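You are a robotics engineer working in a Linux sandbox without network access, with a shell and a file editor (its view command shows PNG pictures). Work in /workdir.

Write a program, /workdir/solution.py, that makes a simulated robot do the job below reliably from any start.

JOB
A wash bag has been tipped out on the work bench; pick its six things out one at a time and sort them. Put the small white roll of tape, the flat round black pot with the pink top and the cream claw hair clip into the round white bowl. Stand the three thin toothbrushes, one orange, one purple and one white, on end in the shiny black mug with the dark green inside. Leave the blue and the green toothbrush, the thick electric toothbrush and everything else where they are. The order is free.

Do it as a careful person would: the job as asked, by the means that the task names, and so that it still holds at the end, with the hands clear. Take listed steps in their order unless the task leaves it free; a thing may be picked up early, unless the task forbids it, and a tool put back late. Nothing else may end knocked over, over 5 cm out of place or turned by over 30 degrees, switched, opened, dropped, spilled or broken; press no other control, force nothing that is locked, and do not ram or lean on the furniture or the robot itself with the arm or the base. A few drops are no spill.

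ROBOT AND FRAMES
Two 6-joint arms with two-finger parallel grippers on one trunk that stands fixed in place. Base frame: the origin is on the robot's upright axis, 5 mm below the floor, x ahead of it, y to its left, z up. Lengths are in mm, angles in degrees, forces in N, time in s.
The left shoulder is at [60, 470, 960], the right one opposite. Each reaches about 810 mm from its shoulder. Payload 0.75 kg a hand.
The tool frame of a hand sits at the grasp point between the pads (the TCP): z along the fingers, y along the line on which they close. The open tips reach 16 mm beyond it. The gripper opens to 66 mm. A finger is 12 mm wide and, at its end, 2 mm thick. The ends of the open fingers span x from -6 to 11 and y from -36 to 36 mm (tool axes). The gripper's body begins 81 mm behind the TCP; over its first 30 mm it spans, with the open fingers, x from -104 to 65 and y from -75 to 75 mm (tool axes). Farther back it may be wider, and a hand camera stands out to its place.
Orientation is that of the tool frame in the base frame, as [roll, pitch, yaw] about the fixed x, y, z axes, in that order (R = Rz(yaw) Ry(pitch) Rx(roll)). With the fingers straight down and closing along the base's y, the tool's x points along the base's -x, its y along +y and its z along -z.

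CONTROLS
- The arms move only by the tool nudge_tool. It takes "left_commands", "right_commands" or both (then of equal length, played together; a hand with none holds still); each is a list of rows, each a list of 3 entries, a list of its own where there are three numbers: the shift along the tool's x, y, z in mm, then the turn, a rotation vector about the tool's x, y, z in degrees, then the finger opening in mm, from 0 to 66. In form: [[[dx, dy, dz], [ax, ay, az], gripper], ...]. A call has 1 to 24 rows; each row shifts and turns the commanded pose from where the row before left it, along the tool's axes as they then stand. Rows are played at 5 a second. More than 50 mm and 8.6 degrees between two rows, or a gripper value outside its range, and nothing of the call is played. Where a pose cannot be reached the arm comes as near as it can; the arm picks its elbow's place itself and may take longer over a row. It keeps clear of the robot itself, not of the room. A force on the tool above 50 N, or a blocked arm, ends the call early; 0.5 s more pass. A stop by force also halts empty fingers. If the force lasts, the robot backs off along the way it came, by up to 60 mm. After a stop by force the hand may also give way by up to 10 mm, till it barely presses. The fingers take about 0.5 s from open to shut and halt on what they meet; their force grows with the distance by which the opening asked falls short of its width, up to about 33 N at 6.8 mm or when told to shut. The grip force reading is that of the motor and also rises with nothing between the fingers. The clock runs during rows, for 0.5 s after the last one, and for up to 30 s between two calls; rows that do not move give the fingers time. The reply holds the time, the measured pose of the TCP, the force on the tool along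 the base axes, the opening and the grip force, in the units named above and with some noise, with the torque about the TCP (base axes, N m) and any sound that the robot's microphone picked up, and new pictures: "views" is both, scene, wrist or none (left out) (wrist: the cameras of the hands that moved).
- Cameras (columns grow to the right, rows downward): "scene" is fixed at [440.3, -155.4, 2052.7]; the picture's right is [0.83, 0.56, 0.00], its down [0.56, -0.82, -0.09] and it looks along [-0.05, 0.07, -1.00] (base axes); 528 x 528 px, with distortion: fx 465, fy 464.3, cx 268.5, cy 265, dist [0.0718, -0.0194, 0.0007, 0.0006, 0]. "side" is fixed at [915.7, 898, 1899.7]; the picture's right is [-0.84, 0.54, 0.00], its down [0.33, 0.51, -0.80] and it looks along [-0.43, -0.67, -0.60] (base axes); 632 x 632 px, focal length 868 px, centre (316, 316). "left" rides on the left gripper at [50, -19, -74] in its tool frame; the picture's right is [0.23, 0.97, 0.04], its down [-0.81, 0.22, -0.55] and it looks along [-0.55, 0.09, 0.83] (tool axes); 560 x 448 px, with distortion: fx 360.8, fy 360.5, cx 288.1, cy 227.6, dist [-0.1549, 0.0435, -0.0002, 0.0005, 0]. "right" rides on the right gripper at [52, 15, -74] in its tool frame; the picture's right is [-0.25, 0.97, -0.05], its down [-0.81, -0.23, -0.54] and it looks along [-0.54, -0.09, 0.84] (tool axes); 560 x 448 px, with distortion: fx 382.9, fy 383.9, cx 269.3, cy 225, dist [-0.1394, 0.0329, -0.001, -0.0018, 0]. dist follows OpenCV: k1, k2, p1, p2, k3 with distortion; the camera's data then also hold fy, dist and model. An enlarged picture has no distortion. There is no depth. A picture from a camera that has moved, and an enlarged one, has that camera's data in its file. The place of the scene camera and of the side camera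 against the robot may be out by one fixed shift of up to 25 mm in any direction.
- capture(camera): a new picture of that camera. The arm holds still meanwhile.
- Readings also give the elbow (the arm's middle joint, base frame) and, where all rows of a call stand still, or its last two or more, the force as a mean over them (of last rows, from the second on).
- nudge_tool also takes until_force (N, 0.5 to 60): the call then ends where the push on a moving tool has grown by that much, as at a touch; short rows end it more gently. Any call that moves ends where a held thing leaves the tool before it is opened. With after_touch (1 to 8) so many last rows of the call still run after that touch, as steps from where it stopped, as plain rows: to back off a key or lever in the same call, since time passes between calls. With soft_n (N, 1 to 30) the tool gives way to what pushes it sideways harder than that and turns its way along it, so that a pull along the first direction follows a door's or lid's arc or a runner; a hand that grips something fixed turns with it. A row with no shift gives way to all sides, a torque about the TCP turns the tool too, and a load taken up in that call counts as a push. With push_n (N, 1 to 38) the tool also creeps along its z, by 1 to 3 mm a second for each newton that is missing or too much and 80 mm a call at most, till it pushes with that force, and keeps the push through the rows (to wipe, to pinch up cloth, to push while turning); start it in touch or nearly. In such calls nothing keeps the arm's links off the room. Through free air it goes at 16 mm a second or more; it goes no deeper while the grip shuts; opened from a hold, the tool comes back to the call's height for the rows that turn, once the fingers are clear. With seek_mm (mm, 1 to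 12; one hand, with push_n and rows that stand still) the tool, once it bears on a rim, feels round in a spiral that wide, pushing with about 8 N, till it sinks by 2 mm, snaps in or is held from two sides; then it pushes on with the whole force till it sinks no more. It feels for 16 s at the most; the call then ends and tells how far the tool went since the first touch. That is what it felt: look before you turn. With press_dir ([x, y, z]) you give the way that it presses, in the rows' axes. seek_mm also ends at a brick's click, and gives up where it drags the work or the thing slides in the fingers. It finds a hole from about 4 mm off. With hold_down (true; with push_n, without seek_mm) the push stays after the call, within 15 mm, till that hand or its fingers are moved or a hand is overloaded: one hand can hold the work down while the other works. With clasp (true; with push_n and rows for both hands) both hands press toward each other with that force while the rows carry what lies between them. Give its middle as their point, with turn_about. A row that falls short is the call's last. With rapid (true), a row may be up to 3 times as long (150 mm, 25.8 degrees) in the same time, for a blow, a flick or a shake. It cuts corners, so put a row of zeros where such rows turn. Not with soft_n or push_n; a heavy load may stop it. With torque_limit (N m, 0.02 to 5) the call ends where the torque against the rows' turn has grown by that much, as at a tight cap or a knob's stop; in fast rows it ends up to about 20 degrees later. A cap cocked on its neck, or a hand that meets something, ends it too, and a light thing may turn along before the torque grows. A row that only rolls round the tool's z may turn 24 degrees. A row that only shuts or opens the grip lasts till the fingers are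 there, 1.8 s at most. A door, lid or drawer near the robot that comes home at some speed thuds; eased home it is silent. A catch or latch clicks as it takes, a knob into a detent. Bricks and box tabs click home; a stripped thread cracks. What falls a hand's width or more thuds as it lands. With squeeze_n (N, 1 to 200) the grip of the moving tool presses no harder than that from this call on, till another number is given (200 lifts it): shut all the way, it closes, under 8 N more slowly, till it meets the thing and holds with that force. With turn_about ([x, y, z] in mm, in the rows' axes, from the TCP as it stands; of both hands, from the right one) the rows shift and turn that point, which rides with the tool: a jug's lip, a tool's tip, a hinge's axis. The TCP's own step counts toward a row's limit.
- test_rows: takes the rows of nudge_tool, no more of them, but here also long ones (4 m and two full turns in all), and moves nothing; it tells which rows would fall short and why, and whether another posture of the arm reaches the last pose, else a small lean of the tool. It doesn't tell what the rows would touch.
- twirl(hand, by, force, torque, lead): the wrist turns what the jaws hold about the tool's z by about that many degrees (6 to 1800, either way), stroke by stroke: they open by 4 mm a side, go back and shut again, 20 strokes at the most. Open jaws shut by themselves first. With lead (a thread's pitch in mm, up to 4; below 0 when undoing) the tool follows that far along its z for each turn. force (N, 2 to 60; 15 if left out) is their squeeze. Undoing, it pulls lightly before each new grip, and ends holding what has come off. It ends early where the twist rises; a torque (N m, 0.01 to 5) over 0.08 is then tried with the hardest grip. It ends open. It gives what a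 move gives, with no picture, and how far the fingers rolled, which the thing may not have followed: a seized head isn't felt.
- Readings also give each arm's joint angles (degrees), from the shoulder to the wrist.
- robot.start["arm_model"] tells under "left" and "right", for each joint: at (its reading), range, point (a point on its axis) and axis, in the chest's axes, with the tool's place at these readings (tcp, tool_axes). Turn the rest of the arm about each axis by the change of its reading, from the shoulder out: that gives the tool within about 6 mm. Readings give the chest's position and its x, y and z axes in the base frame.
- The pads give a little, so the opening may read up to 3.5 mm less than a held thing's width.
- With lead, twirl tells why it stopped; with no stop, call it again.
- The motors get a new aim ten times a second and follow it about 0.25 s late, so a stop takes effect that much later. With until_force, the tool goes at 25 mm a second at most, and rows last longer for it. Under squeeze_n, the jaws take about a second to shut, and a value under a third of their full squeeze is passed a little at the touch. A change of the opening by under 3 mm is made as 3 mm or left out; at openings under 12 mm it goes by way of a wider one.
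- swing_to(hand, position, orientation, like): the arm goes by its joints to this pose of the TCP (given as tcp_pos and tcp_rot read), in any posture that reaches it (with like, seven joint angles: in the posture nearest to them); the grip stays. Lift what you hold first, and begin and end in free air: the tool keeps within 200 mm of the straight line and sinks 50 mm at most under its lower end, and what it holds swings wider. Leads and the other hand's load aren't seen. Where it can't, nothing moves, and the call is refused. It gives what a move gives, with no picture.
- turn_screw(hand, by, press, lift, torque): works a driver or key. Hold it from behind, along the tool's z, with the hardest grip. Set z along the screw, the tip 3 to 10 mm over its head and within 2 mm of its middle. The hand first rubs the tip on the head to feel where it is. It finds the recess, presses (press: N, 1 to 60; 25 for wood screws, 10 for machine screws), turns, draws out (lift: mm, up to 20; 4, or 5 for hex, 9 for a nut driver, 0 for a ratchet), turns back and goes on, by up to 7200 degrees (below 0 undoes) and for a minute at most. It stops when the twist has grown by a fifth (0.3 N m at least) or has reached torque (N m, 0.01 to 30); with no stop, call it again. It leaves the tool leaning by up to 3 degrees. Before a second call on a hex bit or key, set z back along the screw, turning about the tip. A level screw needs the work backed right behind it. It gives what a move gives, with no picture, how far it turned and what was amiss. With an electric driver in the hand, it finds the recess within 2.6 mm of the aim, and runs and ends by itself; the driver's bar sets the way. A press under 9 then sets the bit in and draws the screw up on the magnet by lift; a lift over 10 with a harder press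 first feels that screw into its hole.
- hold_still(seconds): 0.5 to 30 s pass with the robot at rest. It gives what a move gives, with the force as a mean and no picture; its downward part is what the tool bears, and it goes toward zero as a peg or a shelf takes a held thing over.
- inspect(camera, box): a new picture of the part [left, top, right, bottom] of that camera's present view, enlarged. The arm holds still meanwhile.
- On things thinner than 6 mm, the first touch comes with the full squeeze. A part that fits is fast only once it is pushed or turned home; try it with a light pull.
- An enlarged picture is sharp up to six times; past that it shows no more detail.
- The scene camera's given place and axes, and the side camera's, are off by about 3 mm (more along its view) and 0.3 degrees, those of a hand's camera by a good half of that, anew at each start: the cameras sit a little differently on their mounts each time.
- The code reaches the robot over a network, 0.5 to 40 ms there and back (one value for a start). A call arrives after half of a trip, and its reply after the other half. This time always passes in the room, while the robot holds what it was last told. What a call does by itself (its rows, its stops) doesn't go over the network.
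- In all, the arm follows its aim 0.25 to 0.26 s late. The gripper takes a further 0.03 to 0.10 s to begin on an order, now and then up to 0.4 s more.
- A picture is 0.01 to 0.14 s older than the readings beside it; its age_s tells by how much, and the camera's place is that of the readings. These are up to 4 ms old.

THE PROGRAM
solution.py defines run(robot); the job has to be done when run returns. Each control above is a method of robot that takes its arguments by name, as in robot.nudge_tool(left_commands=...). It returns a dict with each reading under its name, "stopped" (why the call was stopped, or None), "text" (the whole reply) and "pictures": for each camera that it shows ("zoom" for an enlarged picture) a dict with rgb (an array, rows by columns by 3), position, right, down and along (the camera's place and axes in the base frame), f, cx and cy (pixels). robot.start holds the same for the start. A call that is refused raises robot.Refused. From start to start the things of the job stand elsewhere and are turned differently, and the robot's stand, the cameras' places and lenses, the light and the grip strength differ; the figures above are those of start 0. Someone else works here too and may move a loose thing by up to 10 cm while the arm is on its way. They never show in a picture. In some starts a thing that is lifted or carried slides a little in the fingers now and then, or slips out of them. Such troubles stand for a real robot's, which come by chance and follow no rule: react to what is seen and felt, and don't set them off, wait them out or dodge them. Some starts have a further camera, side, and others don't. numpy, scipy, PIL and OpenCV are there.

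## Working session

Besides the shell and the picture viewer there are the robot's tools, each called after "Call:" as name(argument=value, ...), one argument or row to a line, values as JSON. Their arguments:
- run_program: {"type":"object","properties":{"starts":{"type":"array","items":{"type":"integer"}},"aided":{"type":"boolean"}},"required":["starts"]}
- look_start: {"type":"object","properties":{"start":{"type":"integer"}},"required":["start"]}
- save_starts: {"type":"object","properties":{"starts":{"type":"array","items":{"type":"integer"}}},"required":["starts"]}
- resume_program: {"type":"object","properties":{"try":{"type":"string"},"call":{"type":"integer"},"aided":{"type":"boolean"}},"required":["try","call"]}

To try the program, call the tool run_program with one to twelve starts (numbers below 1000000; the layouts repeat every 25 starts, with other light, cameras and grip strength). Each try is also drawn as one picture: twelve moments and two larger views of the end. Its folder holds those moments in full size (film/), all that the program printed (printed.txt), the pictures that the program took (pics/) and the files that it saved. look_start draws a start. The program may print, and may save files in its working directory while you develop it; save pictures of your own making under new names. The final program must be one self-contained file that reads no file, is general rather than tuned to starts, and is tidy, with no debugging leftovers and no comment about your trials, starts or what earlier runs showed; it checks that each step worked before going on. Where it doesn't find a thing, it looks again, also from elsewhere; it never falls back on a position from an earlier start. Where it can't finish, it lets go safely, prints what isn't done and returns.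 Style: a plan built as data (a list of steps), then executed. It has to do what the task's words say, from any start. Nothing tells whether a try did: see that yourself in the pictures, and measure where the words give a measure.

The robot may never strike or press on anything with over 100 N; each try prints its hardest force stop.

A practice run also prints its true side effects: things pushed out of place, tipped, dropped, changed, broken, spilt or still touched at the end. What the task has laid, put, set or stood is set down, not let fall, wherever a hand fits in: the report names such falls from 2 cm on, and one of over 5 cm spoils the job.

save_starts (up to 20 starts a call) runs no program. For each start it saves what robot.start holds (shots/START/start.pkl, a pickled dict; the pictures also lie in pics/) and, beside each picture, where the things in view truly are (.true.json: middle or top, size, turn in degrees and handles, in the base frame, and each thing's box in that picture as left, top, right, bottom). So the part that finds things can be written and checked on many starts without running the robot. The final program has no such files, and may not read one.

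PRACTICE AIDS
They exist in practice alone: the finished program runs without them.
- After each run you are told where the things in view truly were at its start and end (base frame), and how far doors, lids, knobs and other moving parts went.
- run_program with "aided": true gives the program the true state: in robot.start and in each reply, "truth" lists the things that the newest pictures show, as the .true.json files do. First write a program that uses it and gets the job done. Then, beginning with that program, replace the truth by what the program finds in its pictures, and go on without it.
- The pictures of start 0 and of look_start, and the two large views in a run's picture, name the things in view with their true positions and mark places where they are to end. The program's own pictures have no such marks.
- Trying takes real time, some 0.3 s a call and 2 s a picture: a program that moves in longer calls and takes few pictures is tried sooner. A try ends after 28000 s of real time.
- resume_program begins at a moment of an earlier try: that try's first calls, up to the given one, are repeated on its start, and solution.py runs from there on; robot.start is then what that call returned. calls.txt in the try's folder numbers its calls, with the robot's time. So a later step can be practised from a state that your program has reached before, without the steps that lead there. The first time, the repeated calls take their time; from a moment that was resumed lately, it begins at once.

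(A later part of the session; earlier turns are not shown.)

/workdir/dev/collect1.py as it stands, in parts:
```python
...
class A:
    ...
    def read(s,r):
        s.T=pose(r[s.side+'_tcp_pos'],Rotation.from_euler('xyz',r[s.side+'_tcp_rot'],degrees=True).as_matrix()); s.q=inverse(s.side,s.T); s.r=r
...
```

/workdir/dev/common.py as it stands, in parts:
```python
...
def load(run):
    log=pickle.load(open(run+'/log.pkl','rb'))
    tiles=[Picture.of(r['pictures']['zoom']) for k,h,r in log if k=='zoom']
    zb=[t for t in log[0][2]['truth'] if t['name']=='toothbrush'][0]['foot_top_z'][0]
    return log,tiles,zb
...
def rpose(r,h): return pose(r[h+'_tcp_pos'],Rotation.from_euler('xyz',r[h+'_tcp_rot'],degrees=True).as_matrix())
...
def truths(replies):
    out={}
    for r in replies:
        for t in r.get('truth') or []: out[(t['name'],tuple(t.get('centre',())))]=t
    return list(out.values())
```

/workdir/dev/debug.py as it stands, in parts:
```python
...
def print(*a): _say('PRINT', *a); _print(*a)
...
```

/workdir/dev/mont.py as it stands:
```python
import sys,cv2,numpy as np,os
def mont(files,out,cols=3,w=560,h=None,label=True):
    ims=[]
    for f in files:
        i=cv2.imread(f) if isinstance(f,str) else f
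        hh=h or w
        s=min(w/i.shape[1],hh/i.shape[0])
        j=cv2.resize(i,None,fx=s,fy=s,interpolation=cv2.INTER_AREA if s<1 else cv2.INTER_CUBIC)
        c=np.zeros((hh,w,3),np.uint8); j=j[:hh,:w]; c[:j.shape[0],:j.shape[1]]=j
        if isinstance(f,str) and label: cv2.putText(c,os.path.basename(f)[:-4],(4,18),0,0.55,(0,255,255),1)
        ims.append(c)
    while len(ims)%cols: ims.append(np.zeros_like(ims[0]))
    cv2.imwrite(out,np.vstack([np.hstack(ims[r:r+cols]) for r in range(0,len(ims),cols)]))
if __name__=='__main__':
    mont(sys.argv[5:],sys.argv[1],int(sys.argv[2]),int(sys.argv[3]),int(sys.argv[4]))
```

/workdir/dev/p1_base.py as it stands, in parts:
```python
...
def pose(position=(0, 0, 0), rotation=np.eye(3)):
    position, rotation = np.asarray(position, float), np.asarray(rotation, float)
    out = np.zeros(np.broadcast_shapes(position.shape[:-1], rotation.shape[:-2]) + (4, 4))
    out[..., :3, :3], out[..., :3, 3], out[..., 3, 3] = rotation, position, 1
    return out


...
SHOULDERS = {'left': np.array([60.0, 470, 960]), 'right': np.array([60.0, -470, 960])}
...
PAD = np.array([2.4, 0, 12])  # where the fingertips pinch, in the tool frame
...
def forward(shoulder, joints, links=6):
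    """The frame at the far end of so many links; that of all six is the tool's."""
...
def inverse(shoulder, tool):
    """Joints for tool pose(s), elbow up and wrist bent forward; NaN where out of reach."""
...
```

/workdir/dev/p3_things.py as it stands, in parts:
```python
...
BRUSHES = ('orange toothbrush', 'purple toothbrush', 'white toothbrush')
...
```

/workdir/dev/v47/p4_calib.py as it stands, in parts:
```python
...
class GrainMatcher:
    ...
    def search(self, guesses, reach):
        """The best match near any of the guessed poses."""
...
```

Call:
run_program(
  starts=[724,709,223,323,1023,34],
  aided=true,
)

```text
start 724: the program ran to its end; ended at 551 s after 358 calls; force stops 0; side effects: none; picture: runs/049_start724/film.png
truly, at the start (base frame, mm): tape roll middle [419.0, -141.0, 832.0], turned 91.0 degrees; washing bowl middle [455.0, 162.0, 848.0], turned -34.0 degrees; gel pot middle [331.0, -69.0, 828.0], turned -17.0 degrees; hair clip middle [345.0, -241.0, 838.0], turned -126.0 degrees; toothbrush middle [487.0, -204.0, 826.0], turned -92.0 degrees; tooth mug middle [319.0, -362.0, 867.0], turned 175.0 degrees; toothbrush middle [442.0, -175.0, 826.0], turned 81.0 degrees; toothbrush middle [398.0, -156.0, 826.0], turned 89.0 degrees; fifth hair clip jaw middle [335.0, -231.0, 837.0], turned to -0.0 degrees (shut 0.0, open 45.0); folded glasses middle [479.0, 557.0, 839.0], turned -105.0 degrees; cleaning cloth middle [423.0, 390.0, 822.0], its own corners [[507.0, 321.0, 822.0], [493.0, 470.0, 822.0], [343.0, 459.0, 822.0], [358.0, 309.0, 823.0]], 100% lying open; saline bottle cap middle [567.0, -253.0, 913.0], turned -65.0 degrees; pill crusher lever middle [503.0, -435.0, 911.0], turned to -75.0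 degrees (shut -75.0, open 0.0); saline bottle middle [567.0, -253.0, 868.0], turned -65.0 degrees; scarf ring middle [615.0, 496.0, 826.0], turned 85.0 degrees; water jug middle [643.0, 324.0, 883.0], turned 128.0 degrees
truly, at the end (base frame, mm): tape roll middle [456.0, 174.0, 830.0], turned 142.0 degrees; washing bowl middle [455.0, 162.0, 848.0], turned -34.0 degrees; gel pot middle [458.0, 179.0, 847.0], turned 160.0 degrees; hair clip middle [472.0, 140.0, 859.0], turned 36.0 degrees; toothbrush middle [315.0, -346.0, 900.0], turned -160.0 degrees; tooth mug middle [337.0, -354.0, 867.0], turned 171.0 degrees; toothbrush middle [318.0, -367.0, 900.0], turned -112.0 degrees; toothbrush middle [337.0, -376.0, 900.0], turned -125.0 degrees; pill crusher lever middle [503.0, -435.0, 911.0], turned to -75.0 degrees (shut -75.0, open 0.0); folded glasses middle [479.0, 557.0, 839.0], turned -105.0 degrees; cleaning cloth middle [423.0, 390.0, 822.0], its own corners [[507.0, 321.0, 822.0], [493.0, 470.0, 822.0], [343.0, 459.0, 822.0], [358.0, 309.0, 823.0]], 100% lying open; tablet middle [490.0, -599.0, 826.0], turned -77.0 degrees; second monday morning lid middle [278.0, -827.0, 839.0], turned to -0.0 degrees (shut 0.0, open 115.0); tablet middle [497.0, -630.0, 826.0], turned -77.0 degrees; pill crusher middle [495.0, -470.0, 839.0], turned -13.0 degrees; tablet middle [504.0, -661.0, 826.0], turned -77.0 degrees
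truly, parts that move: fifth hair clip jaw turns from 0 (shut) to 45 (open) degrees: -0 at the start, -0 to -0 on the way, -0 at the end; pill crusher lever turns from -75 (shut) to 0 (open) degrees: -75 at the start, -75 to -75 on the way, -75 at the end; second monday morning lid turns from 0 (shut) to 115 (open) degrees: -0 at the start, -0 to -0 on the way, -0 at the end; battery tester slider slides from 0 (shut) to 13 (open) mm: -0 at the start, -0 to -0 on the way, -0 at the end; dental drawer slides from 0 (shut) to 316 (open) mm: 0 at the start, 0 to 0 on the way, 0 at the end; tablet drawer slides from 0 (shut) to 316 (open) mm: 0 at the start, 0 to 0 on the way, 0 at the end; nebuliser power switch turns from -11 (shut) to 11 (open) degrees: -11 at the start, -11 to -11 on the way, -11 at the end
the bowl is no longer where it was
the mug is no longer where it was

start 709: the program ran to its end; ended at 372 s after 240 calls; force stops 0; side effects: none; picture: runs/049_start709/film.png
truly, at the start (base frame, mm): tape roll middle [460.0, -78.0, 918.0], turned 69.0 degrees; washing bowl middle [398.0, 143.0, 939.0], turned 148.0 degrees; gel pot middle [368.0, -44.0, 915.0], turned 11.0 degrees; hair clip middle [339.0, -123.0, 927.0], turned 162.0 degrees; toothbrush middle [516.0, -108.0, 913.0], turned 84.0 degrees; tooth mug middle [420.0, -441.0, 957.0], turned 44.0 degrees; toothbrush middle [483.0, -121.0, 913.0], turned 87.0 degrees; toothbrush middle [443.0, -132.0, 913.0], turned 98.0 degrees; fifth hair clip jaw middle [346.0, -108.0, 926.0], turned to -0.0 degrees (shut 0.0, open 45.0); cleaning cloth middle [433.0, 490.0, 908.0], its own corners [[530.0, 419.0, 908.0], [504.0, 581.0, 908.0], [341.0, 558.0, 908.0], [367.0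, 396.0, 908.0]], 100% lying open; folded glasses middle [482.0, 675.0, 926.0], turned -101.0 degrees; pill crusher lever middle [623.0, -385.0, 1005.0], turned to -75.0 degrees (shut -75.0, open 0.0); battery tester slider middle [631.0, -174.0, 935.0], slid to -0.0 (shut 0.0, open 15.0)
truly, at the end (base frame, mm): tape roll middle [400.0, 173.0, 918.0], turned -152.0 degrees; washing bowl middle [399.0, 145.0, 939.0], turned 148.0 degrees; gel pot middle [412.0, 128.0, 928.0], turned 13.0 degrees; hair clip middle [363.0, 149.0, 939.0], turned 62.0 degrees; toothbrush middle [432.0, -419.0, 993.0], turned 94.0 degrees; tooth mug middle [420.0, -441.0, 957.0], turned 44.0 degrees; toothbrush middle [401.0, -427.0, 993.0], turned 111.0 degrees; toothbrush middle [415.0, -422.0, 991.0], turned 106.0 degrees; cleaning cloth middle [433.0, 490.0, 908.0], its own corners [[530.0, 419.0, 908.0], [504.0, 581.0, 908.0], [341.0, 558.0, 908.0], [367.0, 396.0, 908.0]], 100% lying open; second monday morning lid middle [358.0, -850.0, 926.0], turned to -0.0 degrees (shut 0.0, open 115.0); second tuesday morning lid middle [359.0, -878.0, 926.0], turned to -0.0 degrees (shut 0.0, open 115.0); second wednesday morning lid middle [360.0, -906.0, 926.0], turned to -0.0 degrees (shut 0.0, open 115.0); pill crusher lever middle [623.0, -385.0, 1005.0], turned to -75.0 degrees (shut -75.0, open 0.0); tablet middle [613.0, -613.0, 912.0], turned -125.0 degrees
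truly, parts that move: fifth hair clip jaw turns from 0 (shut) to 45 (open) degrees: -0 at the start, -0 to -0 on the way, -0 at the end; pill crusher lever turns from -75 (shut) to 0 (open) degrees: -75 at the start, -75 to -75 on the way, -75 at the end; battery tester slider slides from 0 (shut) to 15 (open) mm: -0 at the start, -0 to -0 on the way, -0 at the end; second monday morning lid turns from 0 (shut) to 115 (open) degrees: -0 at the start, -0 to -0 on the way, -0 at the end; second tuesday morning lid turns from 0 (shut) to 115 (open) degrees: -0 at the start, -0 to -0 on the way, -0 at the end; second wednesday morning lid turns from 0 (shut) to 115 (open) degrees: -0 at the start, -0 to -0 on the way, -0 at the end

start 223: the program ran to its end; ended at 411 s after 297 calls; force stops 0; side effects: none; picture: runs/049_start223/film.png
truly, at the start (base frame, mm): tape roll middle [521.0, -112.0, 930.0], turned 18.0 degrees; washing bowl middle [445.0, 109.0, 939.0], turned -51.0 degrees; gel pot middle [455.0, -131.0, 917.0], turned -171.0 degrees; hair clip middle [372.0, -154.0, 928.0], turned 175.0 degrees; toothbrush middle [547.0, -151.0, 916.0], turned 81.0 degrees; tooth mug middle [496.0, -384.0, 961.0], turned -164.0 degrees; toothbrush middle [598.0, -167.0, 916.0], turned -87.0 degrees; toothbrush middle [495.0, -163.0, 916.0], turned 93.0 degrees; cleaning cloth middle [465.0, 461.0, 912.0], its own corners [[564.0, 392.0, 912.0], [535.0, 554.0, 912.0], [372.0, 528.0, 912.0], [401.0, 365.0, 912.0]], 100% lying open; fifth hair clip jaw middle [375.0, -140.0, 928.0], turned to -0.0 degrees (shut 0.0, open 45.0); folded glasses middle [511.0, 649.0, 930.0], turned -100.0 degrees
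truly, at the end (base frame, mm): tape roll middle [474.0, 119.0, 934.0], turned 110.0 degrees; washing bowl middle [442.0, 109.0, 939.0], turned -52.0 degrees; gel pot middle [440.0, 106.0, 921.0], turned 61.0 degrees; hair clip middle [432.0, 101.0, 950.0], turned 69.0 degrees; toothbrush middle [519.0, -367.0, 1000.0], turned 83.0 degrees; tooth mug middle [496.0, -384.0, 961.0], turned -164.0 degrees; toothbrush middle [475.0, -372.0, 996.0], turned 123.0 degrees; toothbrush middle [492.0, -359.0, 997.0], turned 132.0 degrees; cleaning cloth middle [465.0, 461.0, 912.0], its own corners [[564.0, 392.0, 912.0], [535.0, 554.0, 912.0], [372.0, 528.0, 912.0], [401.0, 365.0, 912.0]], 100% lying open; second monday morning lid middle [417.0, -886.0, 931.0], turned to -0.0 degrees (shut 0.0, open 115.0)
truly, parts that move: fifth hair clip jaw turns from 0 (shut) to 45 (open) degrees: -0 at the start, -0 to 4.5 on the way, -0 at the end; second monday morning lid turns from 0 (shut) to 115 (open) degrees: -0 at the start, -0 to -0 on the way, -0 at the end; battery tester slider slides from 0 (shut) to 15 (open) mm: -0 at the start, -0 to -0 on the way, -0 at the end; pill crusher lever turns from -75 (shut) to 0 (open) degrees: -75 at the start, -75 to -75 on the way, -75 at the end; dental drawer slides from 0 (shut) to 348 (open) mm: 0 at the start, 0 to 0 on the way, 0 at the end; tablet drawer slides from 0 (shut) to 348 (open) mm: 0 at the start, 0 to 0 on the way, 0 at the end

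start 323: the program ran to its end; ended at 377 s after 263 calls; force stops 0; side effects: toothbrush on the floor; picture: runs/049_start323/film.png
truly, at the start (base frame, mm): tape roll middle [529.0, -125.0, 923.0], turned 98.0 degrees; washing bowl middle [445.0, 109.0, 939.0], turned -51.0 degrees; gel pot middle [455.0, -131.0, 917.0], turned -171.0 degrees; hair clip middle [372.0, -154.0, 928.0], turned 175.0 degrees; toothbrush middle [547.0, -151.0, 916.0], turned 81.0 degrees; tooth mug middle [496.0, -384.0, 961.0], turned -164.0 degrees; toothbrush middle [598.0, -167.0, 916.0], turned -87.0 degrees; toothbrush middle [495.0, -162.0, 916.0], turned 93.0 degrees; cleaning cloth middle [465.0, 461.0, 912.0], its own corners [[564.0, 392.0, 912.0], [535.0, 555.0, 912.0], [371.0, 528.0, 912.0], [401.0, 365.0, 912.0]], 100% lying open; fifth hair clip jaw middle [375.0, -140.0, 928.0], turned to -0.0 degrees (shut 0.0, open 45.0); folded glasses middle [511.0, 649.0, 930.0], turned -100.0 degrees
truly, at the end (base frame, mm): tape roll middle [464.0, 99.0, 921.0], turned -171.0 degrees; washing bowl middle [445.0, 109.0, 939.0], turned -51.0 degrees; gel pot middle [453.0, 131.0, 935.0], turned -63.0 degrees; hair clip middle [421.0, 95.0, 940.0], turned 70.0 degrees; toothbrush middle [643.0, -402.0, 10.0], turned -4.0 degrees; tooth mug middle [496.0, -384.0, 961.0], turned -164.0 degrees; toothbrush middle [495.0, -361.0, 996.0], turned 118.0 degrees; toothbrush middle [522.0, -384.0, 996.0], turned 32.0 degrees; cleaning cloth middle [465.0, 461.0, 912.0], its own corners [[564.0, 392.0, 912.0], [535.0, 555.0, 912.0], [371.0, 528.0, 912.0], [401.0, 365.0, 912.0]], 100% lying open; second monday morning lid middle [417.0, -886.0, 931.0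], turned to -0.0 degrees (shut 0.0, open 115.0)
truly, parts that move: fifth hair clip jaw turns from 0 (shut) to 45 (open) degrees: -0 at the start, -0 to -0 on the way, -0 at the end; second monday morning lid turns from 0 (shut) to 115 (open) degrees: -0 at the start, -0 to -0 on the way, -0 at the end; battery tester slider slides from 0 (shut) to 15 (open) mm: -0 at the start, -0 to -0 on the way, -0 at the end; pill crusher lever turns from -75 (shut) to 0 (open) degrees: -75 at the start, -75 to -75 on the way, -75 at the end

start 1023: the program ran to its end; ended at 369 s after 264 calls; force stops 0; side effects: none; picture: runs/049_start1023/film.png
truly, at the start (base frame, mm): tape roll middle [516.0, -116.0, 922.0], turned 99.0 degrees; washing bowl middle [445.0, 109.0, 939.0], turned -51.0 degrees; gel pot middle [455.0, -131.0, 917.0], turned -171.0 degrees; hair clip middle [372.0, -154.0, 928.0], turned 175.0 degrees; toothbrush middle [547.0, -151.0, 916.0], turned 81.0 degrees; tooth mug middle [496.0, -384.0, 961.0], turned -164.0 degrees; toothbrush middle [598.0, -167.0, 916.0], turned -87.0 degrees; toothbrush middle [495.0, -162.0, 916.0], turned 93.0 degrees; fifth hair clip jaw middle [375.0, -140.0, 928.0], turned to -0.0 degrees (shut 0.0, open 45.0); cleaning cloth middle [465.0, 461.0, 912.0], its own corners [[564.0, 392.0, 912.0], [535.0, 555.0, 912.0], [371.0, 528.0, 912.0], [401.0, 365.0, 912.0]], 100% lying open; folded glasses middle [511.0, 649.0, 930.0], turned -100.0 degrees
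truly, at the end (base frame, mm): tape roll middle [459.0, 93.0, 921.0], turned 129.0 degrees; washing bowl middle [445.0, 110.0, 939.0], turned -51.0 degrees; gel pot middle [438.0, 130.0, 931.0], turned 24.0 degrees; hair clip middle [425.0, 86.0, 949.0], turned 92.0 degrees; toothbrush middle [473.0, -397.0, 998.0], turned -106.0 degrees; tooth mug middle [496.0, -384.0, 961.0], turned -164.0 degrees; toothbrush middle [518.0, -379.0, 995.0], turned 38.0 degrees; toothbrush middle [508.0, -365.0, 993.0], turned 45.0 degrees; cleaning cloth middle [465.0, 461.0, 912.0], its own corners [[564.0, 392.0, 912.0], [535.0, 555.0, 912.0], [371.0, 528.0, 912.0], [401.0, 365.0, 912.0]], 100% lying open; second monday morning lid middle [417.0, -886.0, 931.0], turned to -0.0 degrees (shut 0.0, open 115.0)
truly, parts that move: fifth hair clip jaw turns from 0 (shut) to 45 (open) degrees: -0 at the start, -0 to -0 on the way, -0 at the end; second monday morning lid turns from 0 (shut) to 115 (open) degrees: -0 at the start, -0 to -0 on the way, -0 at the end; battery tester slider slides from 0 (shut) to 15 (open) mm: -0 at the start, -0 to -0 on the way, -0 at the end; pill crusher lever turns from -75 (shut) to 0 (open) degrees: -75 at the start, -75 to -75 on the way, -75 at the end

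start 34: the program ran to its end; ended at 336 s after 219 calls; force stops 0; side effects: none; picture: runs/049_start34/film.png
truly, at the start (base frame, mm): tape roll middle [455.0, -79.0, 918.0], turned 92.0 degrees; washing bowl middle [398.0, 143.0, 939.0], turned 148.0 degrees; gel pot middle [368.0, -44.0, 915.0], turned 11.0 degrees; hair clip middle [339.0, -123.0, 927.0], turned 162.0 degrees; toothbrush middle [516.0, -108.0, 913.0], turned 84.0 degrees; tooth mug middle [420.0, -441.0, 957.0], turned 44.0 degrees; toothbrush middle [486.0, -121.0, 913.0], turned 86.0 degrees; toothbrush middle [439.0, -132.0, 913.0], turned 101.0 degrees; fifth hair clip jaw middle [346.0, -108.0, 926.0], turned to -0.0 degrees (shut 0.0, open 45.0); cleaning cloth middle [433.0, 490.0, 908.0], its own corners [[530.0, 419.0, 908.0], [504.0, 581.0, 908.0], [341.0, 558.0, 908.0], [367.0, 396.0, 908.0]], 100% lying open; folded glasses middle [482.0, 675.0, 926.0], turned -101.0 degrees; pill crusher lever middle [623.0, -385.0, 1005.0], turned to -75.0 degrees (shut -75.0, open 0.0); battery tester slider middle [631.0, -174.0, 935.0], slid to -0.0 (shut 0.0, open 15.0)
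truly, at the end (base frame, mm): tape roll middle [380.0, 164.0, 938.0], turned -122.0 degrees; washing bowl middle [399.0, 144.0, 939.0], turned 148.0 degrees; gel pot middle [397.0, 158.0, 919.0], turned 152.0 degrees; hair clip middle [425.0, 124.0, 945.0], turned -178.0 degrees; toothbrush middle [426.0, -419.0, 988.0], turned 65.0 degrees; tooth mug middle [420.0, -441.0, 957.0], turned 44.0 degrees; toothbrush middle [398.0, -453.0, 993.0], turned -112.0 degrees; toothbrush middle [416.0, -462.0, 989.0], turned -116.0 degrees; cleaning cloth middle [433.0, 490.0, 908.0], its own corners [[530.0, 419.0, 908.0], [504.0, 581.0, 908.0], [341.0, 558.0, 908.0], [367.0, 396.0, 908.0]], 100% lying open; folded glasses middle [482.0, 675.0, 926.0], turned -101.0 degrees; second monday morning lid middle [358.0, -850.0, 926.0], turned to -0.0 degrees (shut 0.0, open 115.0); second tuesday morning lid middle [359.0, -878.0, 926.0], turned to -0.0 degrees (shut 0.0, open 115.0); second wednesday morning lid middle [360.0, -906.0, 926.0], turned to -0.0 degrees (shut 0.0, open 115.0); pill crusher lever middle [623.0, -385.0, 1005.0], turned to -75.0 degrees (shut -75.0, open 0.0); tablet middle [613.0, -613.0, 912.0], turned -125.0 degrees
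truly, parts that move: fifth hair clip jaw turns from 0 (shut) to 45 (open) degrees: -0 at the start, -0 to -0 on the way, -0 at the end; pill crusher lever turns from -75 (shut) to 0 (open) degrees: -75 at the start, -75 to -75 on the way, -75 at the end; battery tester slider slides from 0 (shut) to 15 (open) mm: -0 at the start, -0 to -0 on the way, -0 at the end; second monday morning lid turns from 0 (shut) to 115 (open) degrees: -0 at the start, -0 to -0 on the way, -0 at the end; second tuesday morning lid turns from 0 (shut) to 115 (open) degrees: -0 at the start, -0 to -0 on the way, -0 at the end; second wednesday morning lid turns from 0 (shut) to 115 (open) degrees: -0 at the start, -0 to -0 on the way, -0 at the end
```

```bash
cd /workdir; grep -v -e creep -e sight runs/049_start323/debug.txt | cut -c1-330 | tail -n 50; cat dev/t32.py; cat dev/t22.py
```

```text
[55 98s] MOVE tape left final cost 5.4 5.4s grasp [ 0.   0.  10.2] [0.48, -0.13, -0.87] open 58 q [-61.  49.  43.  20.  67. 127.] [-44.  31.  69.   6.  69. 116.] goal [472. 110. 935.]
[59 113s]   snapped tape [ 0.7 -0.   0. ] 0.98 vis 0.93 was 0.92
[63 117s]   grip 0 -> 43.6
[67 122s]   snapped bowl [-0.3  0.2  0. ] 0.98 vis 0.44 was 0.96
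[74 128s]   grip 58 -> 58.3
[85 137s]   new_area bowl 2131
[85 137s] view 0.6s bowl[453,110,0]/-1 mug[504,-383,0]/38 pot[463,-130,0]/11 oran[503,-161,0]/94 purp[605,-166,0]/-87 whit[554,-151,0]/81 clip[380,-147,0]/-6 tape*[472,109,4]/0
[85 137s] MOVE pot right relay cost 11.8 3.4s grasp [0. 0. 8.] [0.26, -0.0, -0.97] open 66 q [  45.   25.   81.  -12.   60. -143.] [ 48.  40.  55.   8.  72. 135.] goal [440. -20. 924.]
[85 137s] MOVE clip right final cost 3.3 2.1s grasp [-6.9  0.  32.6] [-0.31, 0.0, -0.95] open 56 q [  42.   27.   74.   10.   90. -134.] [57. 46. 43. -0. 54. -5.] goal [444. 101. 942.]
[89 152s]   snapped clip [-2.   0.9  0. ] 0.88 vis 0.57 was 0.70
[94 158s]   grip 0 -> 26.6
[98 166s]   snapped bowl [-0.2 -0.2  0. ] 0.97 vis 0.65 was 0.97
[106 173s]   grip 56 -> 55.4
[117 182s]   new_area bowl 4090
[117 182s] view 0.7s bowl[453,110,0]/-1 mug[504,-383,0]/38 pot[463,-130,0]/11 oran[503,-162,0]/94 purp[605,-166,0]/-87 whit[554,-151,0]/81 tape*[472,109,4]/0 clip*[445,101,19]/-2
[117 182s] MOVE orange toothbrush right relay cost 4.2 5.9s grasp [-23.    0.    6.8] [-0.16, 0.0, -0.99] open 27 q [ 38.  40.  55. -10.  88. -56.] [ 35.  13. 100. -10.  71. -53.] goal [ 405. -260.  924.]
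[120 196s]   snapped orange toothbrush [-1.   0.2  0. ] 0.89 vis 0.47 was 0.77
[126 201s]   grip 0 -> 13.0
[133 210s]   grip 27 -> 27.0
[143 216s] view 0.6s bowl[453,110,0]/-1 mug[504,-383,0]/38 pot[463,-130,0]/11 oran[407,-260,0]/90 purp[605,-166,0]/-87 whit[554,-151,0]/81 tape*[472,109,4]/0 clip*[445,101,19]/-2
[143 216s] MOVE orange toothbrush right final cost 0.2 5.1s grasp [20.9  0.   7.9] [-0.45, 0.0, -0.89] open 26 q [ 45.  26.  83. -21.  89. -42.] [  9.  -4. 109.  12.  32. -21.] goal [ 533. -373. 1020.]
[146 228s]   snapped orange toothbrush [-1.   0.3  0. ] 0.90 vis 0.43 was 0.77
[150 232s]   grip 0 -> 11.5
[154 240s]   snapped mug [-1.1 -0.4  0. ] 0.92 vis 0.93 was 0.89
[161 247s]   grip 26 -> 25.6
[171 252s]   new_area mug 2768
[171 252s] view 2.6s bowl[453,110,0]/-1 mug[504,-383,0]/38 pot[463,-130,0]/11 purp[605,-166,0]/-87 whit[554,-151,0]/81 tape*[472,109,4]/0 clip*[445,101,19]/-2 oran*[531,-376,79]/30
[171 252s] MOVE purple toothbrush right final cost 2.7 1.3s grasp [33.4  0.   9.7] [-0.31, 0.17, -0.94] open 23 q [ 23.  42.  53.  12.  69. -75.] [ -7.  26.  75.  52. 107.  67.] goal [ 481. -360. 1025.]
[174 263s]   snapped purple toothbrush [-0.8  1.   0. ] 0.91 vis 0.24 was 0.78
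[180 268s]   grip 0 -> 10.1
[185 279s]   snapped mug [-0.2 -0.7  0. ] 0.90 vis 0.93 was 0.89
[192 287s]   grip 23 -> 23.0
[202 293s]   new_area mug 5240
[202 293s] view 3.8s bowl[453,110,0]/-1 mug[504,-383,0]/38 pot[463,-130,0]/11 whit[554,-151,0]/81 tape*[472,109,4]/0 clip*[445,101,19]/-2 oran*[535,-385,81]/24 purp*[499,-356,79]/114
[202 293s] MOVE white toothbrush right final cost 4.8 0.9s grasp [33.4  0.   9.1] [0.16, -0.17, -0.97] open 23 q [ 37.  45.  46.  -3.  74. -45.] [ -16.   13.  120.   91.   89. -140.] goal [ 478. -368. 1025.]
[205 304s]   snapped white toothbrush [-0.5 -0.8  0. ] 0.92 vis 0.28 was 0.84
[210 309s]   grip 0 -> 10.4
[215 319s]   snapped mug [-0.7 -0.2  0. ] 0.88 vis 0.93 was 0.86
[222 326s]   grip 23 -> 23.4
[224 333s] SOUND heard: thud, thud
[233 334s]   new_area mug 2028
[233 334s] view 4.8s bowl[453,110,0]/-1 mug[504,-383,0]/38 pot[463,-130,0]/11 tape*[472,109,4]/0 clip*[445,101,19]/-2 oran*[538,-383,83]/36 purp*[499,-356,79]/114 whit*[533,-357,90]/90
[233 334s] MOVE pot left final cost 8.1 3.6s grasp [0.  0.  9.2] [0.18, -0.68, -0.71] open 66 q [-54.  51.  46. -14.  39.  14.] [-49.  41.  50.  24.  95. -93.] goal [470. 127. 961.]
[237 351s]   snapped pot [ 2.2 -1.5  0. ] 0.96 vis 0.62 was 0.67
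[242 355s]   grip 0 -> 52.6
[246 364s]   snapped bowl [-0.3  0.2  0. ] 0.98 vis 0.38 was 0.97
[253 370s]   grip 66 -> 65.9
[263 377s]   new_area bowl 5073
[263 377s] view 4.3s bowl[453,110,0]/-1 mug[504,-383,0]/38 tape*[472,110,4]/0 clip*[445,101,19]/-2 oran*[538,-383,83]/36 purp*[499,-356,79]/114 whit*[533,-357,90]/90 pot*[471,127,40]/-5
[263 377s] cpu 98 rss 429
# t32.py RUN lo hi name : readings and truth of a thing
exec(open('/workdir/dev/common.py').read())
log=pickle.load(open(f'/workdir/runs/{sys.argv[1]}/log.pkl','rb'))
for i in range(int(sys.argv[2]),int(sys.argv[3])+1):
    n,k,r=log[i]
    if n!='nudge_tool': continue
    side='left' if 'left_commands' in k else 'right'
    T=rpose(r,side)
    tr=[(np.array(t['centre']).round().tolist(),round(t.get('tilt',0)),round(t.get('turn',0))) for t in r.get('truth') or [] if t['name']==sys.argv[4]]
    print(i,'%.1f'%r['clock'],len(k[side+'_commands']),(T@pose(PAD))[:3,3],T[:3,2].round(2).tolist(),'o',r[side+'_opening'],'gf',r[side+'_gripper_force'],'F',r[side+'_force'],tr)
# t22.py RUN call [RUN call..]: bench view with logged things at a survey
exec(open('/workdir/dev/common.py').read())
def mk(d): return Thing(d[0],SHAPES[d[0]][d[1]],d[2],d[3])
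ims=[]; a=sys.argv[1:]
for run,c in zip(a[::2],a[1::2]):
    log=loadlog(run); i,rs=min(surveys(log),key=lambda s:abs(s[0]-int(c)))
    r=[r for n,k,r in log[i-1:] if 'things' in r][0]
    v=BenchView([Picture.of(r['pictures']['zoom']) for r in rs],r['level']); im=bgr(v)
    for x in map(mk,r['things']):
        cs,_=cv2.findContours(covered(v,[x]).astype(np.uint8),0,1); cv2.drawContours(im,cs,-1,(0,255,0),1)
    ims.append(im[90:470,200:1000])
cv2.imwrite('/tmp/a.png',np.vstack(ims))
```

View /workdir/runs/049_start323/film.png

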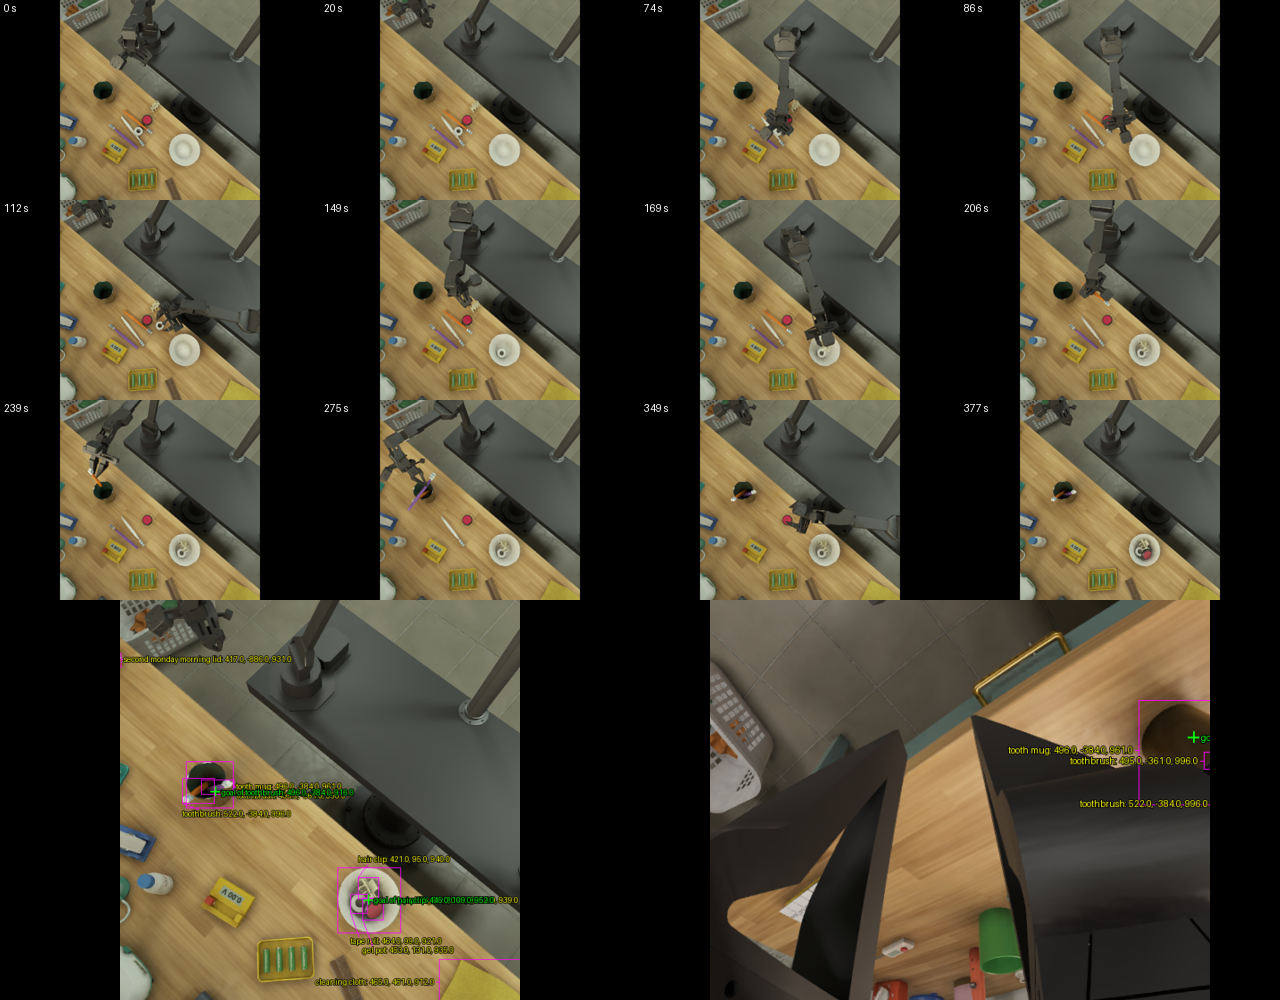

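```bash
cd /workdir && sed -i "s/round(t.get('turn',0))/round(t.get('yaw',0))/" dev/t32.py && OMP_NUM_THREADS=1 python3 dev/t32.py 049_start323 209 225 toothbrush; grep -e '^\[21[0-9]' -e '^\[22[0-9]' runs/049_start323/debug.txt | cut -c1-200; sed -n 212,226p runs/049_start323/calls.txt
```

```text
209 307.6 1 [ 552.8 -114.2  918.8] [0.23, 0.11, -0.97] o 23.0 gf 0.0 F [3.3, 3.1, 5.6] [([547.0, -151.0, 916.0], 0, 81), ([494.0, -362.0, 996.0], 55, 118), ([518.0, -386.0, 997.0], 67, 22)]
210 308.8 2 [ 552.3 -114.9  919.2] [0.23, 0.11, -0.97] o 10.4 gf 33.6 F [-22.9, -15.2, 0.4] [([547.0, -152.0, 917.0], 4, 81), ([494.0, -362.0, 996.0], 55, 118), ([518.0, -386.0, 997.0], 67, 22)]
211 310.7 7 [ 554.  -113.4  970.5] [0.29, 0.15, -0.94] o 10.4 gf 33.3 F [2.9, 2.1, -7.9] [([549.0, -151.0, 966.0], 9, 81), ([494.0, -362.0, 996.0], 55, 118), ([518.0, -386.0, 997.0], 67, 22)]
212 316.1 24 [ 368.5 -316.4 1257.1] [0.32, 0.95, -0.03] o 10.4 gf 32.8 F [11.9, -0.7, 4.9] [([384.0, -331.0, 1239.0], 81, 146), ([494.0, -362.0, 996.0], 55, 118), ([518.0, -386.0, 997.0], 67, 22)]
213 317.9 6 [ 437.3 -369.6 1177.1] [0.44, 0.89, 0.12] o 10.4 gf 33.0 F [-7.8, 1.2, -1.1] [([450.0, -382.0, 1156.0], 90, 156), ([494.0, -362.0, 996.0], 55, 118), ([518.0, -386.0, 997.0], 67, 22)]
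215 318.6 1 [ 438.  -369.6 1176. ] [0.44, 0.89, 0.12] o 10.4 gf 32.9 F [-8.5, 0.2, 0.4] [([450.0, -382.0, 1155.0], 90, 156), ([494.0, -362.0, 996.0], 55, 118), ([518.0, -386.0, 997.0], 67, 22)]
216 319.6 2 [ 446.3 -369.8 1159.3] [0.44, 0.89, 0.11] o 10.4 gf 33.5 F [-2.2, 0.7, 4.9] [([459.0, -382.0, 1139.0], 90, 154), ([494.0, -362.0, 996.0], 55, 118), ([518.0, -386.0, 997.0], 67, 22)]
217 320.9 3 [ 450.7 -367.5 1121.5] [0.39, 0.92, 0.07] o 10.4 gf 33.1 F [-2.8, 0.8, 5.4] [([463.0, -380.0, 1100.0], 88, 148), ([494.0, -362.0, 996.0], 55, 118), ([518.0, -386.0, 997.0], 67, 22)]
218 322.0 3 [ 453.3 -367.4 1083. ] [0.34, 0.94, 0.06] o 10.4 gf 33.1 F [-4.9, 2.3, 3.0] [([466.0, -380.0, 1062.0], 87, 143), ([494.0, -362.0, 996.0], 55, 118), ([518.0, -386.0, 997.0], 67, 22)]
219 323.1 3 [ 455.7 -368.  1043.1] [0.31, 0.95, 0.05] o 10.4 gf 32.7 F [-9.1, 3.0, 3.2] [([469.0, -380.0, 1022.0], 87, 138), ([494.0, -362.0, 996.0], 55, 118), ([518.0, -386.0, 997.0], 67, 22)]
220 323.8 1 [ 455.3 -368.2 1035.3] [0.3, 0.95, 0.05] o 10.4 gf 33.3 F [-3.5, 3.8, 4.0] [([468.0, -380.0, 1014.0], 86, 138), ([494.0, -362.0, 996.0], 55, 118), ([518.0, -386.0, 997.0], 67, 22)]
221 324.6 1 [ 455.2 -366.5 1035.7] [0.29, 0.95, 0.05] o 10.4 gf 32.9 F [3.3, -1.8, -0.2] [([468.0, -379.0, 1014.0], 87, 139), ([494.0, -362.0, 996.0], 55, 118), ([518.0, -386.0, 997.0], 67, 22)]
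222 325.7 2 [ 455.2 -366.5 1035.7] [0.29, 0.95, 0.05] o 23.4 gf 0.1 F [2.7, -0.9, 0.1] [([464.0, -378.0, 1009.0], 87, 145), ([494.0, -362.0, 996.0], 55, 118), ([518.0, -386.0, 997.0], 67, 22)]
223 327.6 7 [ 439.3 -401.4 1079.5] [0.33, 0.94, 0.08] o 23.4 gf 0.0 F [12.6, -6.2, -4.9] [([453.0, -402.0, 1035.0], 104, -153), ([494.0, -362.0, 996.0], 55, 118), ([518.0, -386.0, 997.0], 67, 22)]
224 333.1 24 [ 244.6 -555.5 1137.8] [0.02, 0.02, -1.0] o 23.4 gf 0.1 F [3.2, -0.7, -6.7] [([643.0, -402.0, 10.0], 90, -4), ([495.0, -361.0, 996.0], 55, 118), ([522.0, -384.0, 996.0], 92, 32)]
225 333.8 1 [ 243.7 -556.3 1138.6] [0.02, 0.01, -1.0] o 23.4 gf 0.0 F [2.7, -2.5, -6.6] [([643.0, -402.0, 10.0], 90, -4), ([495.0, -361.0, 996.0], 55, 118), ([522.0, -384.0, 996.0], 92, 32)]
[210 309s]   grip 0 -> 10.4
[215 319s] sight right False 0.00 [ 0.  0.  0. -0.  0. -0.]
[215 319s]   snapped mug [-0.7 -0.2  0. ] 0.88 vis 0.93 was 0.86
[216 320s]   creep 125 miss [-1.7  0.9 -2.9] turn [-3.7  8.   8.4]
[217 321s]   creep 90 miss [-1.5 -1.   1.2] turn [-2.9  5.2  5.1]
[218 322s]   creep 50 miss [-1.2 -1.4  0.5] turn [-2.7  3.1  2.2]
[219 323s]   creep 10 miss [-1.5 -1.   1.1] turn [-2.6  1.5  0.2]
[220 324s]   creep 0 miss [-0.9 -1.  -0.9] turn [-2.7  1.3 -0.2]
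[220 324s]   creep 0 miss [-0.9 -1.  -0.9] turn [-2.7  1.3 -0.2]
[222 326s]   grip 23 -> 23.4
[224 333s] SOUND heard: thud, thud
212 316.1 s nudge_tool
213 317.9 s nudge_tool
214 317.9 s inspect
215 318.6 s nudge_tool
216 319.6 s nudge_tool
217 320.9 s nudge_tool
218 322.0 s nudge_tool
219 323.1 s nudge_tool
220 323.8 s nudge_tool
221 324.6 s nudge_tool
222 325.7 s nudge_tool
223 327.6 s nudge_tool
224 333.1 s nudge_tool
225 333.8 s nudge_tool
226 333.8 s inspect
```

```bash
cd /workdir; cat > dev/t71.py <<'EOF'
# cache of insertions: readings + truth around the release -> /tmp/rel.pkl
exec(open('/workdir/dev/common.py').read())
out=[]
for d in sorted(glob.glob('/workdir/runs/*/log.pkl')):
    run=d.split('/')[-2]
    if run<'012' or run[:3] in('016','025','029'): continue
    log=pickle.load(open(d,'rb')); txt=open(d[:-7]+'debug.txt').read()
    errs=[np.array(x.split(','),float) for x in re.findall(r'array\(\[(.*?)\]\)',re.search('bearings.*',txt).group(0))]
    for seg in txt.split('MOVE ')[1:]:
        m=re.match(r'(.*?) (left|right) (\w+) cost ([\d.]+).*grasp \[(.*?)\].* q \[(.*?)\] \[(.*?)\]',seg)
        g=re.findall(r'\[(\d+) \d+s\]   grip (\d+) -> ([\d.]+)',seg)
        if len(g)<2 or 'PRINT' in seg or g[1][1]=='0': continue
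        c=int(g[1][0]); side=m[2]; e=errs[side=='right']; rows=[]
        for i in range(int(g[0][0]),len(log)):
            n,k,r=log[i]
            if n=='inspect' and i>c: rows.append((i,None,None,None,truths([x[2] for x in log[i:i+14] if x[0]=='inspect'][:6]))); break
            if n=='nudge_tool': rows.append((i,forward(SHOULDERS[side]+e[6:],inverse(SHOULDERS[side],rpose(r,side))+e[:6]),r[side+'_opening'],r[side+'_gripper_force'],r.get('truth') or []))
        out.append(dict(run=run,name=m[1],kind=m[3],cost=float(m[4]),gx=float(m[5].split()[0]),c=c,rows=rows,side=side))
pickle.dump(out,open('/tmp/rel.pkl','wb')); print(len(out))
EOF
cat > dev/t72.py <<'EOF'
exec(open('/workdir/dev/common.py').read())
R=[]
for e in pickle.load(open('/tmp/rel.pkl','rb')):
    if e['name'] not in BRUSHES or e['kind']!='final': continue
    rows={r[0]-e['c']:r for r in e['rows']}; T=rows[-1][1]
    def br(k): return [t for t in rows[k][4] if t['name']=='toothbrush']
    def mg(k): return ([np.array(t['centre']) for t in rows[k][4] if t['name']=='tooth mug']+[np.full(3,np.nan)])[0]
    if not br(-1) or not len(br(-1))==len(br(0))==len(br(1)): continue
    k=np.argmin([np.linalg.norm(t['centre']-(T@pose(PAD))[:3,3]) for t in br(-1)]); b=[br(i)[k] for i in (-1,0,1)]
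    y=np.radians(b[0]['yaw']); h=np.array([np.cos(y),np.sin(y),0])
    zt=T[:3,2]; rel=np.degrees(np.arctan2(np.cross(zt,h)[2],zt@h))
    R.append((e['run'],e['c'],e['gx'],round(np.degrees(np.arcsin(zt[2]))),round(np.degrees(np.arcsin(abs(T[2,1])))),abs(round(rel)),[abs((x['yaw']-b[0]['yaw']+180)%360-180) for x in b[1:]],[x['centre'][2]-b[0]['centre'][2] for x in b[1:]],[float(np.linalg.norm(mg(i)-mg(i-1)).round()) for i in range(-5,2)]))
print(len(R),'run call gx elev ytilt rel dyaw dz mugmoves')
print('rel',np.percentile([r[5] for r in R],[10,25,50,75,90,100]),'ytilt',np.percentile([r[4] for r in R],[10,25,50,75,90,100]),'elev',np.percentile([r[3] for r in R],[0,10,25,50,75,90,100]))
for r in sorted(R,key=lambda r:-r[6][1])[:14]: print(*r)
print()
for r in sorted(R,key=lambda r:-r[4])[:14]: print(*r)
print()
for r in sorted(R,key=lambda r:-np.nansum(r[8]))[:16]: print(*r)
EOF
OMP_NUM_THREADS=1 python3 dev/t71.py; OMP_NUM_THREADS=1 python3 dev/t72.py
```

```text
586Traceback (most recent call last):
  File "/workdir/dev/t72.py", line 12, in <module>
    R.append((e['run'],e['c'],e['gx'],round(np.degrees(np.arcsin(zt[2]))),round(np.degrees(np.arcsin(abs(T[2,1])))),abs(round(rel)),[abs((x['yaw']-b[0]['yaw']+180)%360-180) for x in b[1:]],[x['centre'][2]-b[0]['centre'][2] for x in b[1:]],[float(np.linalg.norm(mg(i)-mg(i-1)).round()) for i in range(-5,2)]))
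                                                                                                                                                                                                                                                                     ~~^^^
  File "/workdir/dev/t72.py", line 7, in mg
    def mg(k): return ([np.array(t['centre']) for t in rows[k][4] if t['name']=='tooth mug']+[np.full(3,np.nan)])[0]
                                                       ~~~~^^^
KeyError: -3
```

```bash
cd /workdir && sed -i "s/rows={r\[0\]-e\['c'\]:r for r in e\['rows'\]}/z=[r[0] for r in e['rows']].index(e['c']); rows={i-z:r for i,r in enumerate(e['rows'])}/" dev/t72.py && OMP_NUM_THREADS=1 python3 dev/t72.py
```

```text
221 run call gx elev ytilt rel dyaw dz mugmoves
rel [ 1.  2.  8. 40. 56. 79.] ytilt [ 0.  1.  2.  5. 10. 17.] elev [-63. -48. -44. -33. -22.  -5.  10.]
024_start1026 203 18.4 -40 3 56 [22.0, 93.0] [-1.0, -13.0] [0.0, 0.0, 0.0, 0.0, 0.0, 0.0, 0.0]
018_start300 311 20.7 -36 0 0 [79.0, 79.0] [-14.0, -14.0] [0.0, 0.0, 0.0, 0.0, 0.0, 0.0, 0.0]
017_start214 407 33.4 -20 2 11 [77.0, 77.0] [-19.0, -19.0] [0.0, 0.0, 0.0, 0.0, 0.0, 0.0, 0.0]
049_start323 222 33.4 6 8 68 [6.0, 68.0] [-5.0, 21.0] [0.0, 0.0, 0.0, 0.0, 0.0, 0.0, 0.0]
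049_start34 210 32.8 5 7 54 [10.0, 61.0] [-1.0, -17.0] [0.0, 0.0, 0.0, 0.0, 0.0, 0.0, 0.0]
018_start316 287 20.7 -23 7 57 [4.0, 52.0] [-2.0, -14.0] [0.0, 0.0, 0.0, 0.0, 0.0, 0.0, 0.0]
012_start9 243 20.7 -22 6 53 [7.0, 48.0] [-1.0, -14.0] [0.0, 0.0, 0.0, 0.0, 0.0, 0.0, 0.0]
014_start222 192 20.6 -14 8 57 [43.0, 45.0] [-13.0, -14.0] [0.0, 0.0, 0.0, 0.0, 0.0, 0.0, 0.0]
032_start621 182 32.7 10 12 62 [45.0, 45.0] [-16.0, -16.0] [0.0, 0.0, 0.0, 0.0, 0.0, 0.0, 0.0]
030_start1022 253 20.7 -11 11 47 [43.0, 43.0] [-8.0, -8.0] [0.0, 0.0, 18.0, 1.0, 0.0, 0.0, 0.0]
017_start223 275 32.4 6 8 67 [3.0, 42.0] [-1.0, -2.0] [0.0, 0.0, 0.0, 0.0, 0.0, 0.0, 0.0]
023_start1037 287 21.0 -40 11 47 [41.0, 41.0] [-13.0, -13.0] [0.0, 0.0, 0.0, 0.0, 0.0, 0.0, 0.0]
049_start709 232 20.5 -34 1 6 [39.0, 39.0] [-15.0, -15.0] [0.0, 0.0, 0.0, 0.0, 0.0, 0.0, 0.0]
030_start509 248 20.3 -32 6 49 [38.0, 38.0] [-13.0, -13.0] [0.0, 0.0, 0.0, 0.0, 0.0, 0.0, 0.0]

012_start16 194 32.3 -8 17 65 [6.0, 6.0] [-8.0, -8.0] [0.0, 0.0, 2.0, 3.0, 0.0, 0.0, 0.0]
030_start1016 293 33.0 -31 17 57 [32.0, 32.0] [-7.0, -7.0] [0.0, 0.0, 0.0, 0.0, 0.0, 0.0, 0.0]
024_start1002 291 33.6 -39 16 59 [10.0, 10.0] [-14.0, -14.0] [0.0, 0.0, 0.0, 1.0, 0.0, 0.0, 0.0]
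012_start16 279 32.4 -41 15 51 [1.0, 0.0] [-5.0, -5.0] [0.0, 0.0, 0.0, 5.0, 1.0, 0.0, 0.0]
013_start102 265 33.3 -32 15 56 [7.0, 7.0] [-10.0, -10.0] [0.0, 0.0, 0.0, 0.0, 0.0, 0.0, 0.0]
013_start104 191 30.9 -5 15 45 [2.0, 2.0] [-10.0, -10.0] [0.0, 10.0, 1.0, 1.0, 0.0, 0.0, 0.0]
017_start214 250 49.5 -21 15 56 [7.0, 7.0] [-13.0, -13.0] [0.0, 0.0, 0.0, 0.0, 0.0, 0.0, 0.0]
014_start207 326 20.6 -42 14 52 [2.0, 2.0] [-11.0, -11.0] [0.0, 0.0, 0.0, 0.0, 0.0, 0.0, 0.0]
014_start219 222 30.4 -14 14 43 [17.0, 17.0] [-5.0, -5.0] [0.0, 0.0, 0.0, 0.0, 0.0, 0.0, 0.0]
012_start16 224 32.7 -1 13 53 [14.0, 14.0] [-12.0, -12.0] [0.0, 0.0, 0.0, 1.0, 1.0, 0.0, 0.0]
014_start218 196 32.3 1 13 58 [6.0, 6.0] [-14.0, -14.0] [0.0, 0.0, 0.0, 0.0, 0.0, 0.0, 0.0]
018_start321 162 32.9 9 13 51 [37.0, 37.0] [-14.0, -14.0] [0.0, 0.0, 0.0, 0.0, 0.0, 0.0, 0.0]
014_start214 131 32.9 -24 12 43 [0.0, 0.0] [-12.0, -12.0] [0.0, 0.0, 0.0, 1.0, 0.0, 0.0, 0.0]
026_start1026 245 29.3 -50 12 52 [2.0, 2.0] [-12.0, -12.0] [0.0, 0.0, 0.0, 0.0, 0.0, 0.0, 0.0]

030_start1022 253 20.7 -11 11 47 [43.0, 43.0] [-8.0, -8.0] [0.0, 0.0, 18.0, 1.0, 0.0, 0.0, 0.0]
049_start724 270 26.7 -48 0 49 [0.0, 0.0] [0.0, 0.0] [0.0, 0.0, 12.0, 4.0, 0.0, 0.0, 0.0]
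030_start223 236 32.1 -51 1 5 [2.0, 4.0] [-8.0, -8.0] [0.0, 0.0, 0.0, 3.0, 12.0, 0.0, 0.0]
013_start104 191 30.9 -5 15 45 [2.0, 2.0] [-10.0, -10.0] [0.0, 10.0, 1.0, 1.0, 0.0, 0.0, 0.0]
012_start16 279 32.4 -41 15 51 [1.0, 0.0] [-5.0, -5.0] [0.0, 0.0, 0.0, 5.0, 1.0, 0.0, 0.0]
017_start16 514 20.4 -56 1 3 [3.0, 3.0] [-7.0, -7.0] [0.0, 0.0, 0.0, 3.0, 3.0, 0.0, 0.0]
023_start1020 170 19.2 -32 0 1 [33.0, 33.0] [-11.0, -11.0] [0.0, 0.0, 6.0, 0.0, 0.0, 0.0, 0.0]
012_start16 194 32.3 -8 17 65 [6.0, 6.0] [-8.0, -8.0] [0.0, 0.0, 2.0, 3.0, 0.0, 0.0, 0.0]
017_start214 330 20.8 -47 0 1 [25.0, 25.0] [-14.0, -14.0] [0.0, 0.0, 0.0, 1.0, 1.0, 1.0, 0.0]
018_start321 235 20.1 -47 1 4 [5.0, 5.0] [-6.0, -6.0] [0.0, 0.0, 0.0, 1.0, 2.0, 0.0, 0.0]
024_start1005 177 20.9 -56 0 2 [1.0, 1.0] [-11.0, -11.0] [0.0, 0.0, 0.0, 1.0, 1.0, 1.0, 0.0]
012_start16 224 32.7 -1 13 53 [14.0, 14.0] [-12.0, -12.0] [0.0, 0.0, 0.0, 1.0, 1.0, 0.0, 0.0]
013_start105 221 21.0 -49 0 0 [5.0, 5.0] [-8.0, -8.0] [0.0, 0.0, 0.0, 0.0, 1.0, 1.0, 0.0]
013_start105 273 20.9 -49 0 0 [14.0, 14.0] [-7.0, -7.0] [0.0, 0.0, 0.0, 0.0, 1.0, 1.0, 0.0]
017_start16 444 20.1 -43 1 5 [12.0, 12.0] [-13.0, -13.0] [0.0, 0.0, 0.0, 2.0, 0.0, 0.0, 0.0]
018_start300 203 20.9 -47 1 5 [1.0, 1.0] [-11.0, -11.0] [0.0, 0.0, 0.0, 0.0, 1.0, 1.0, 0.0]
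```

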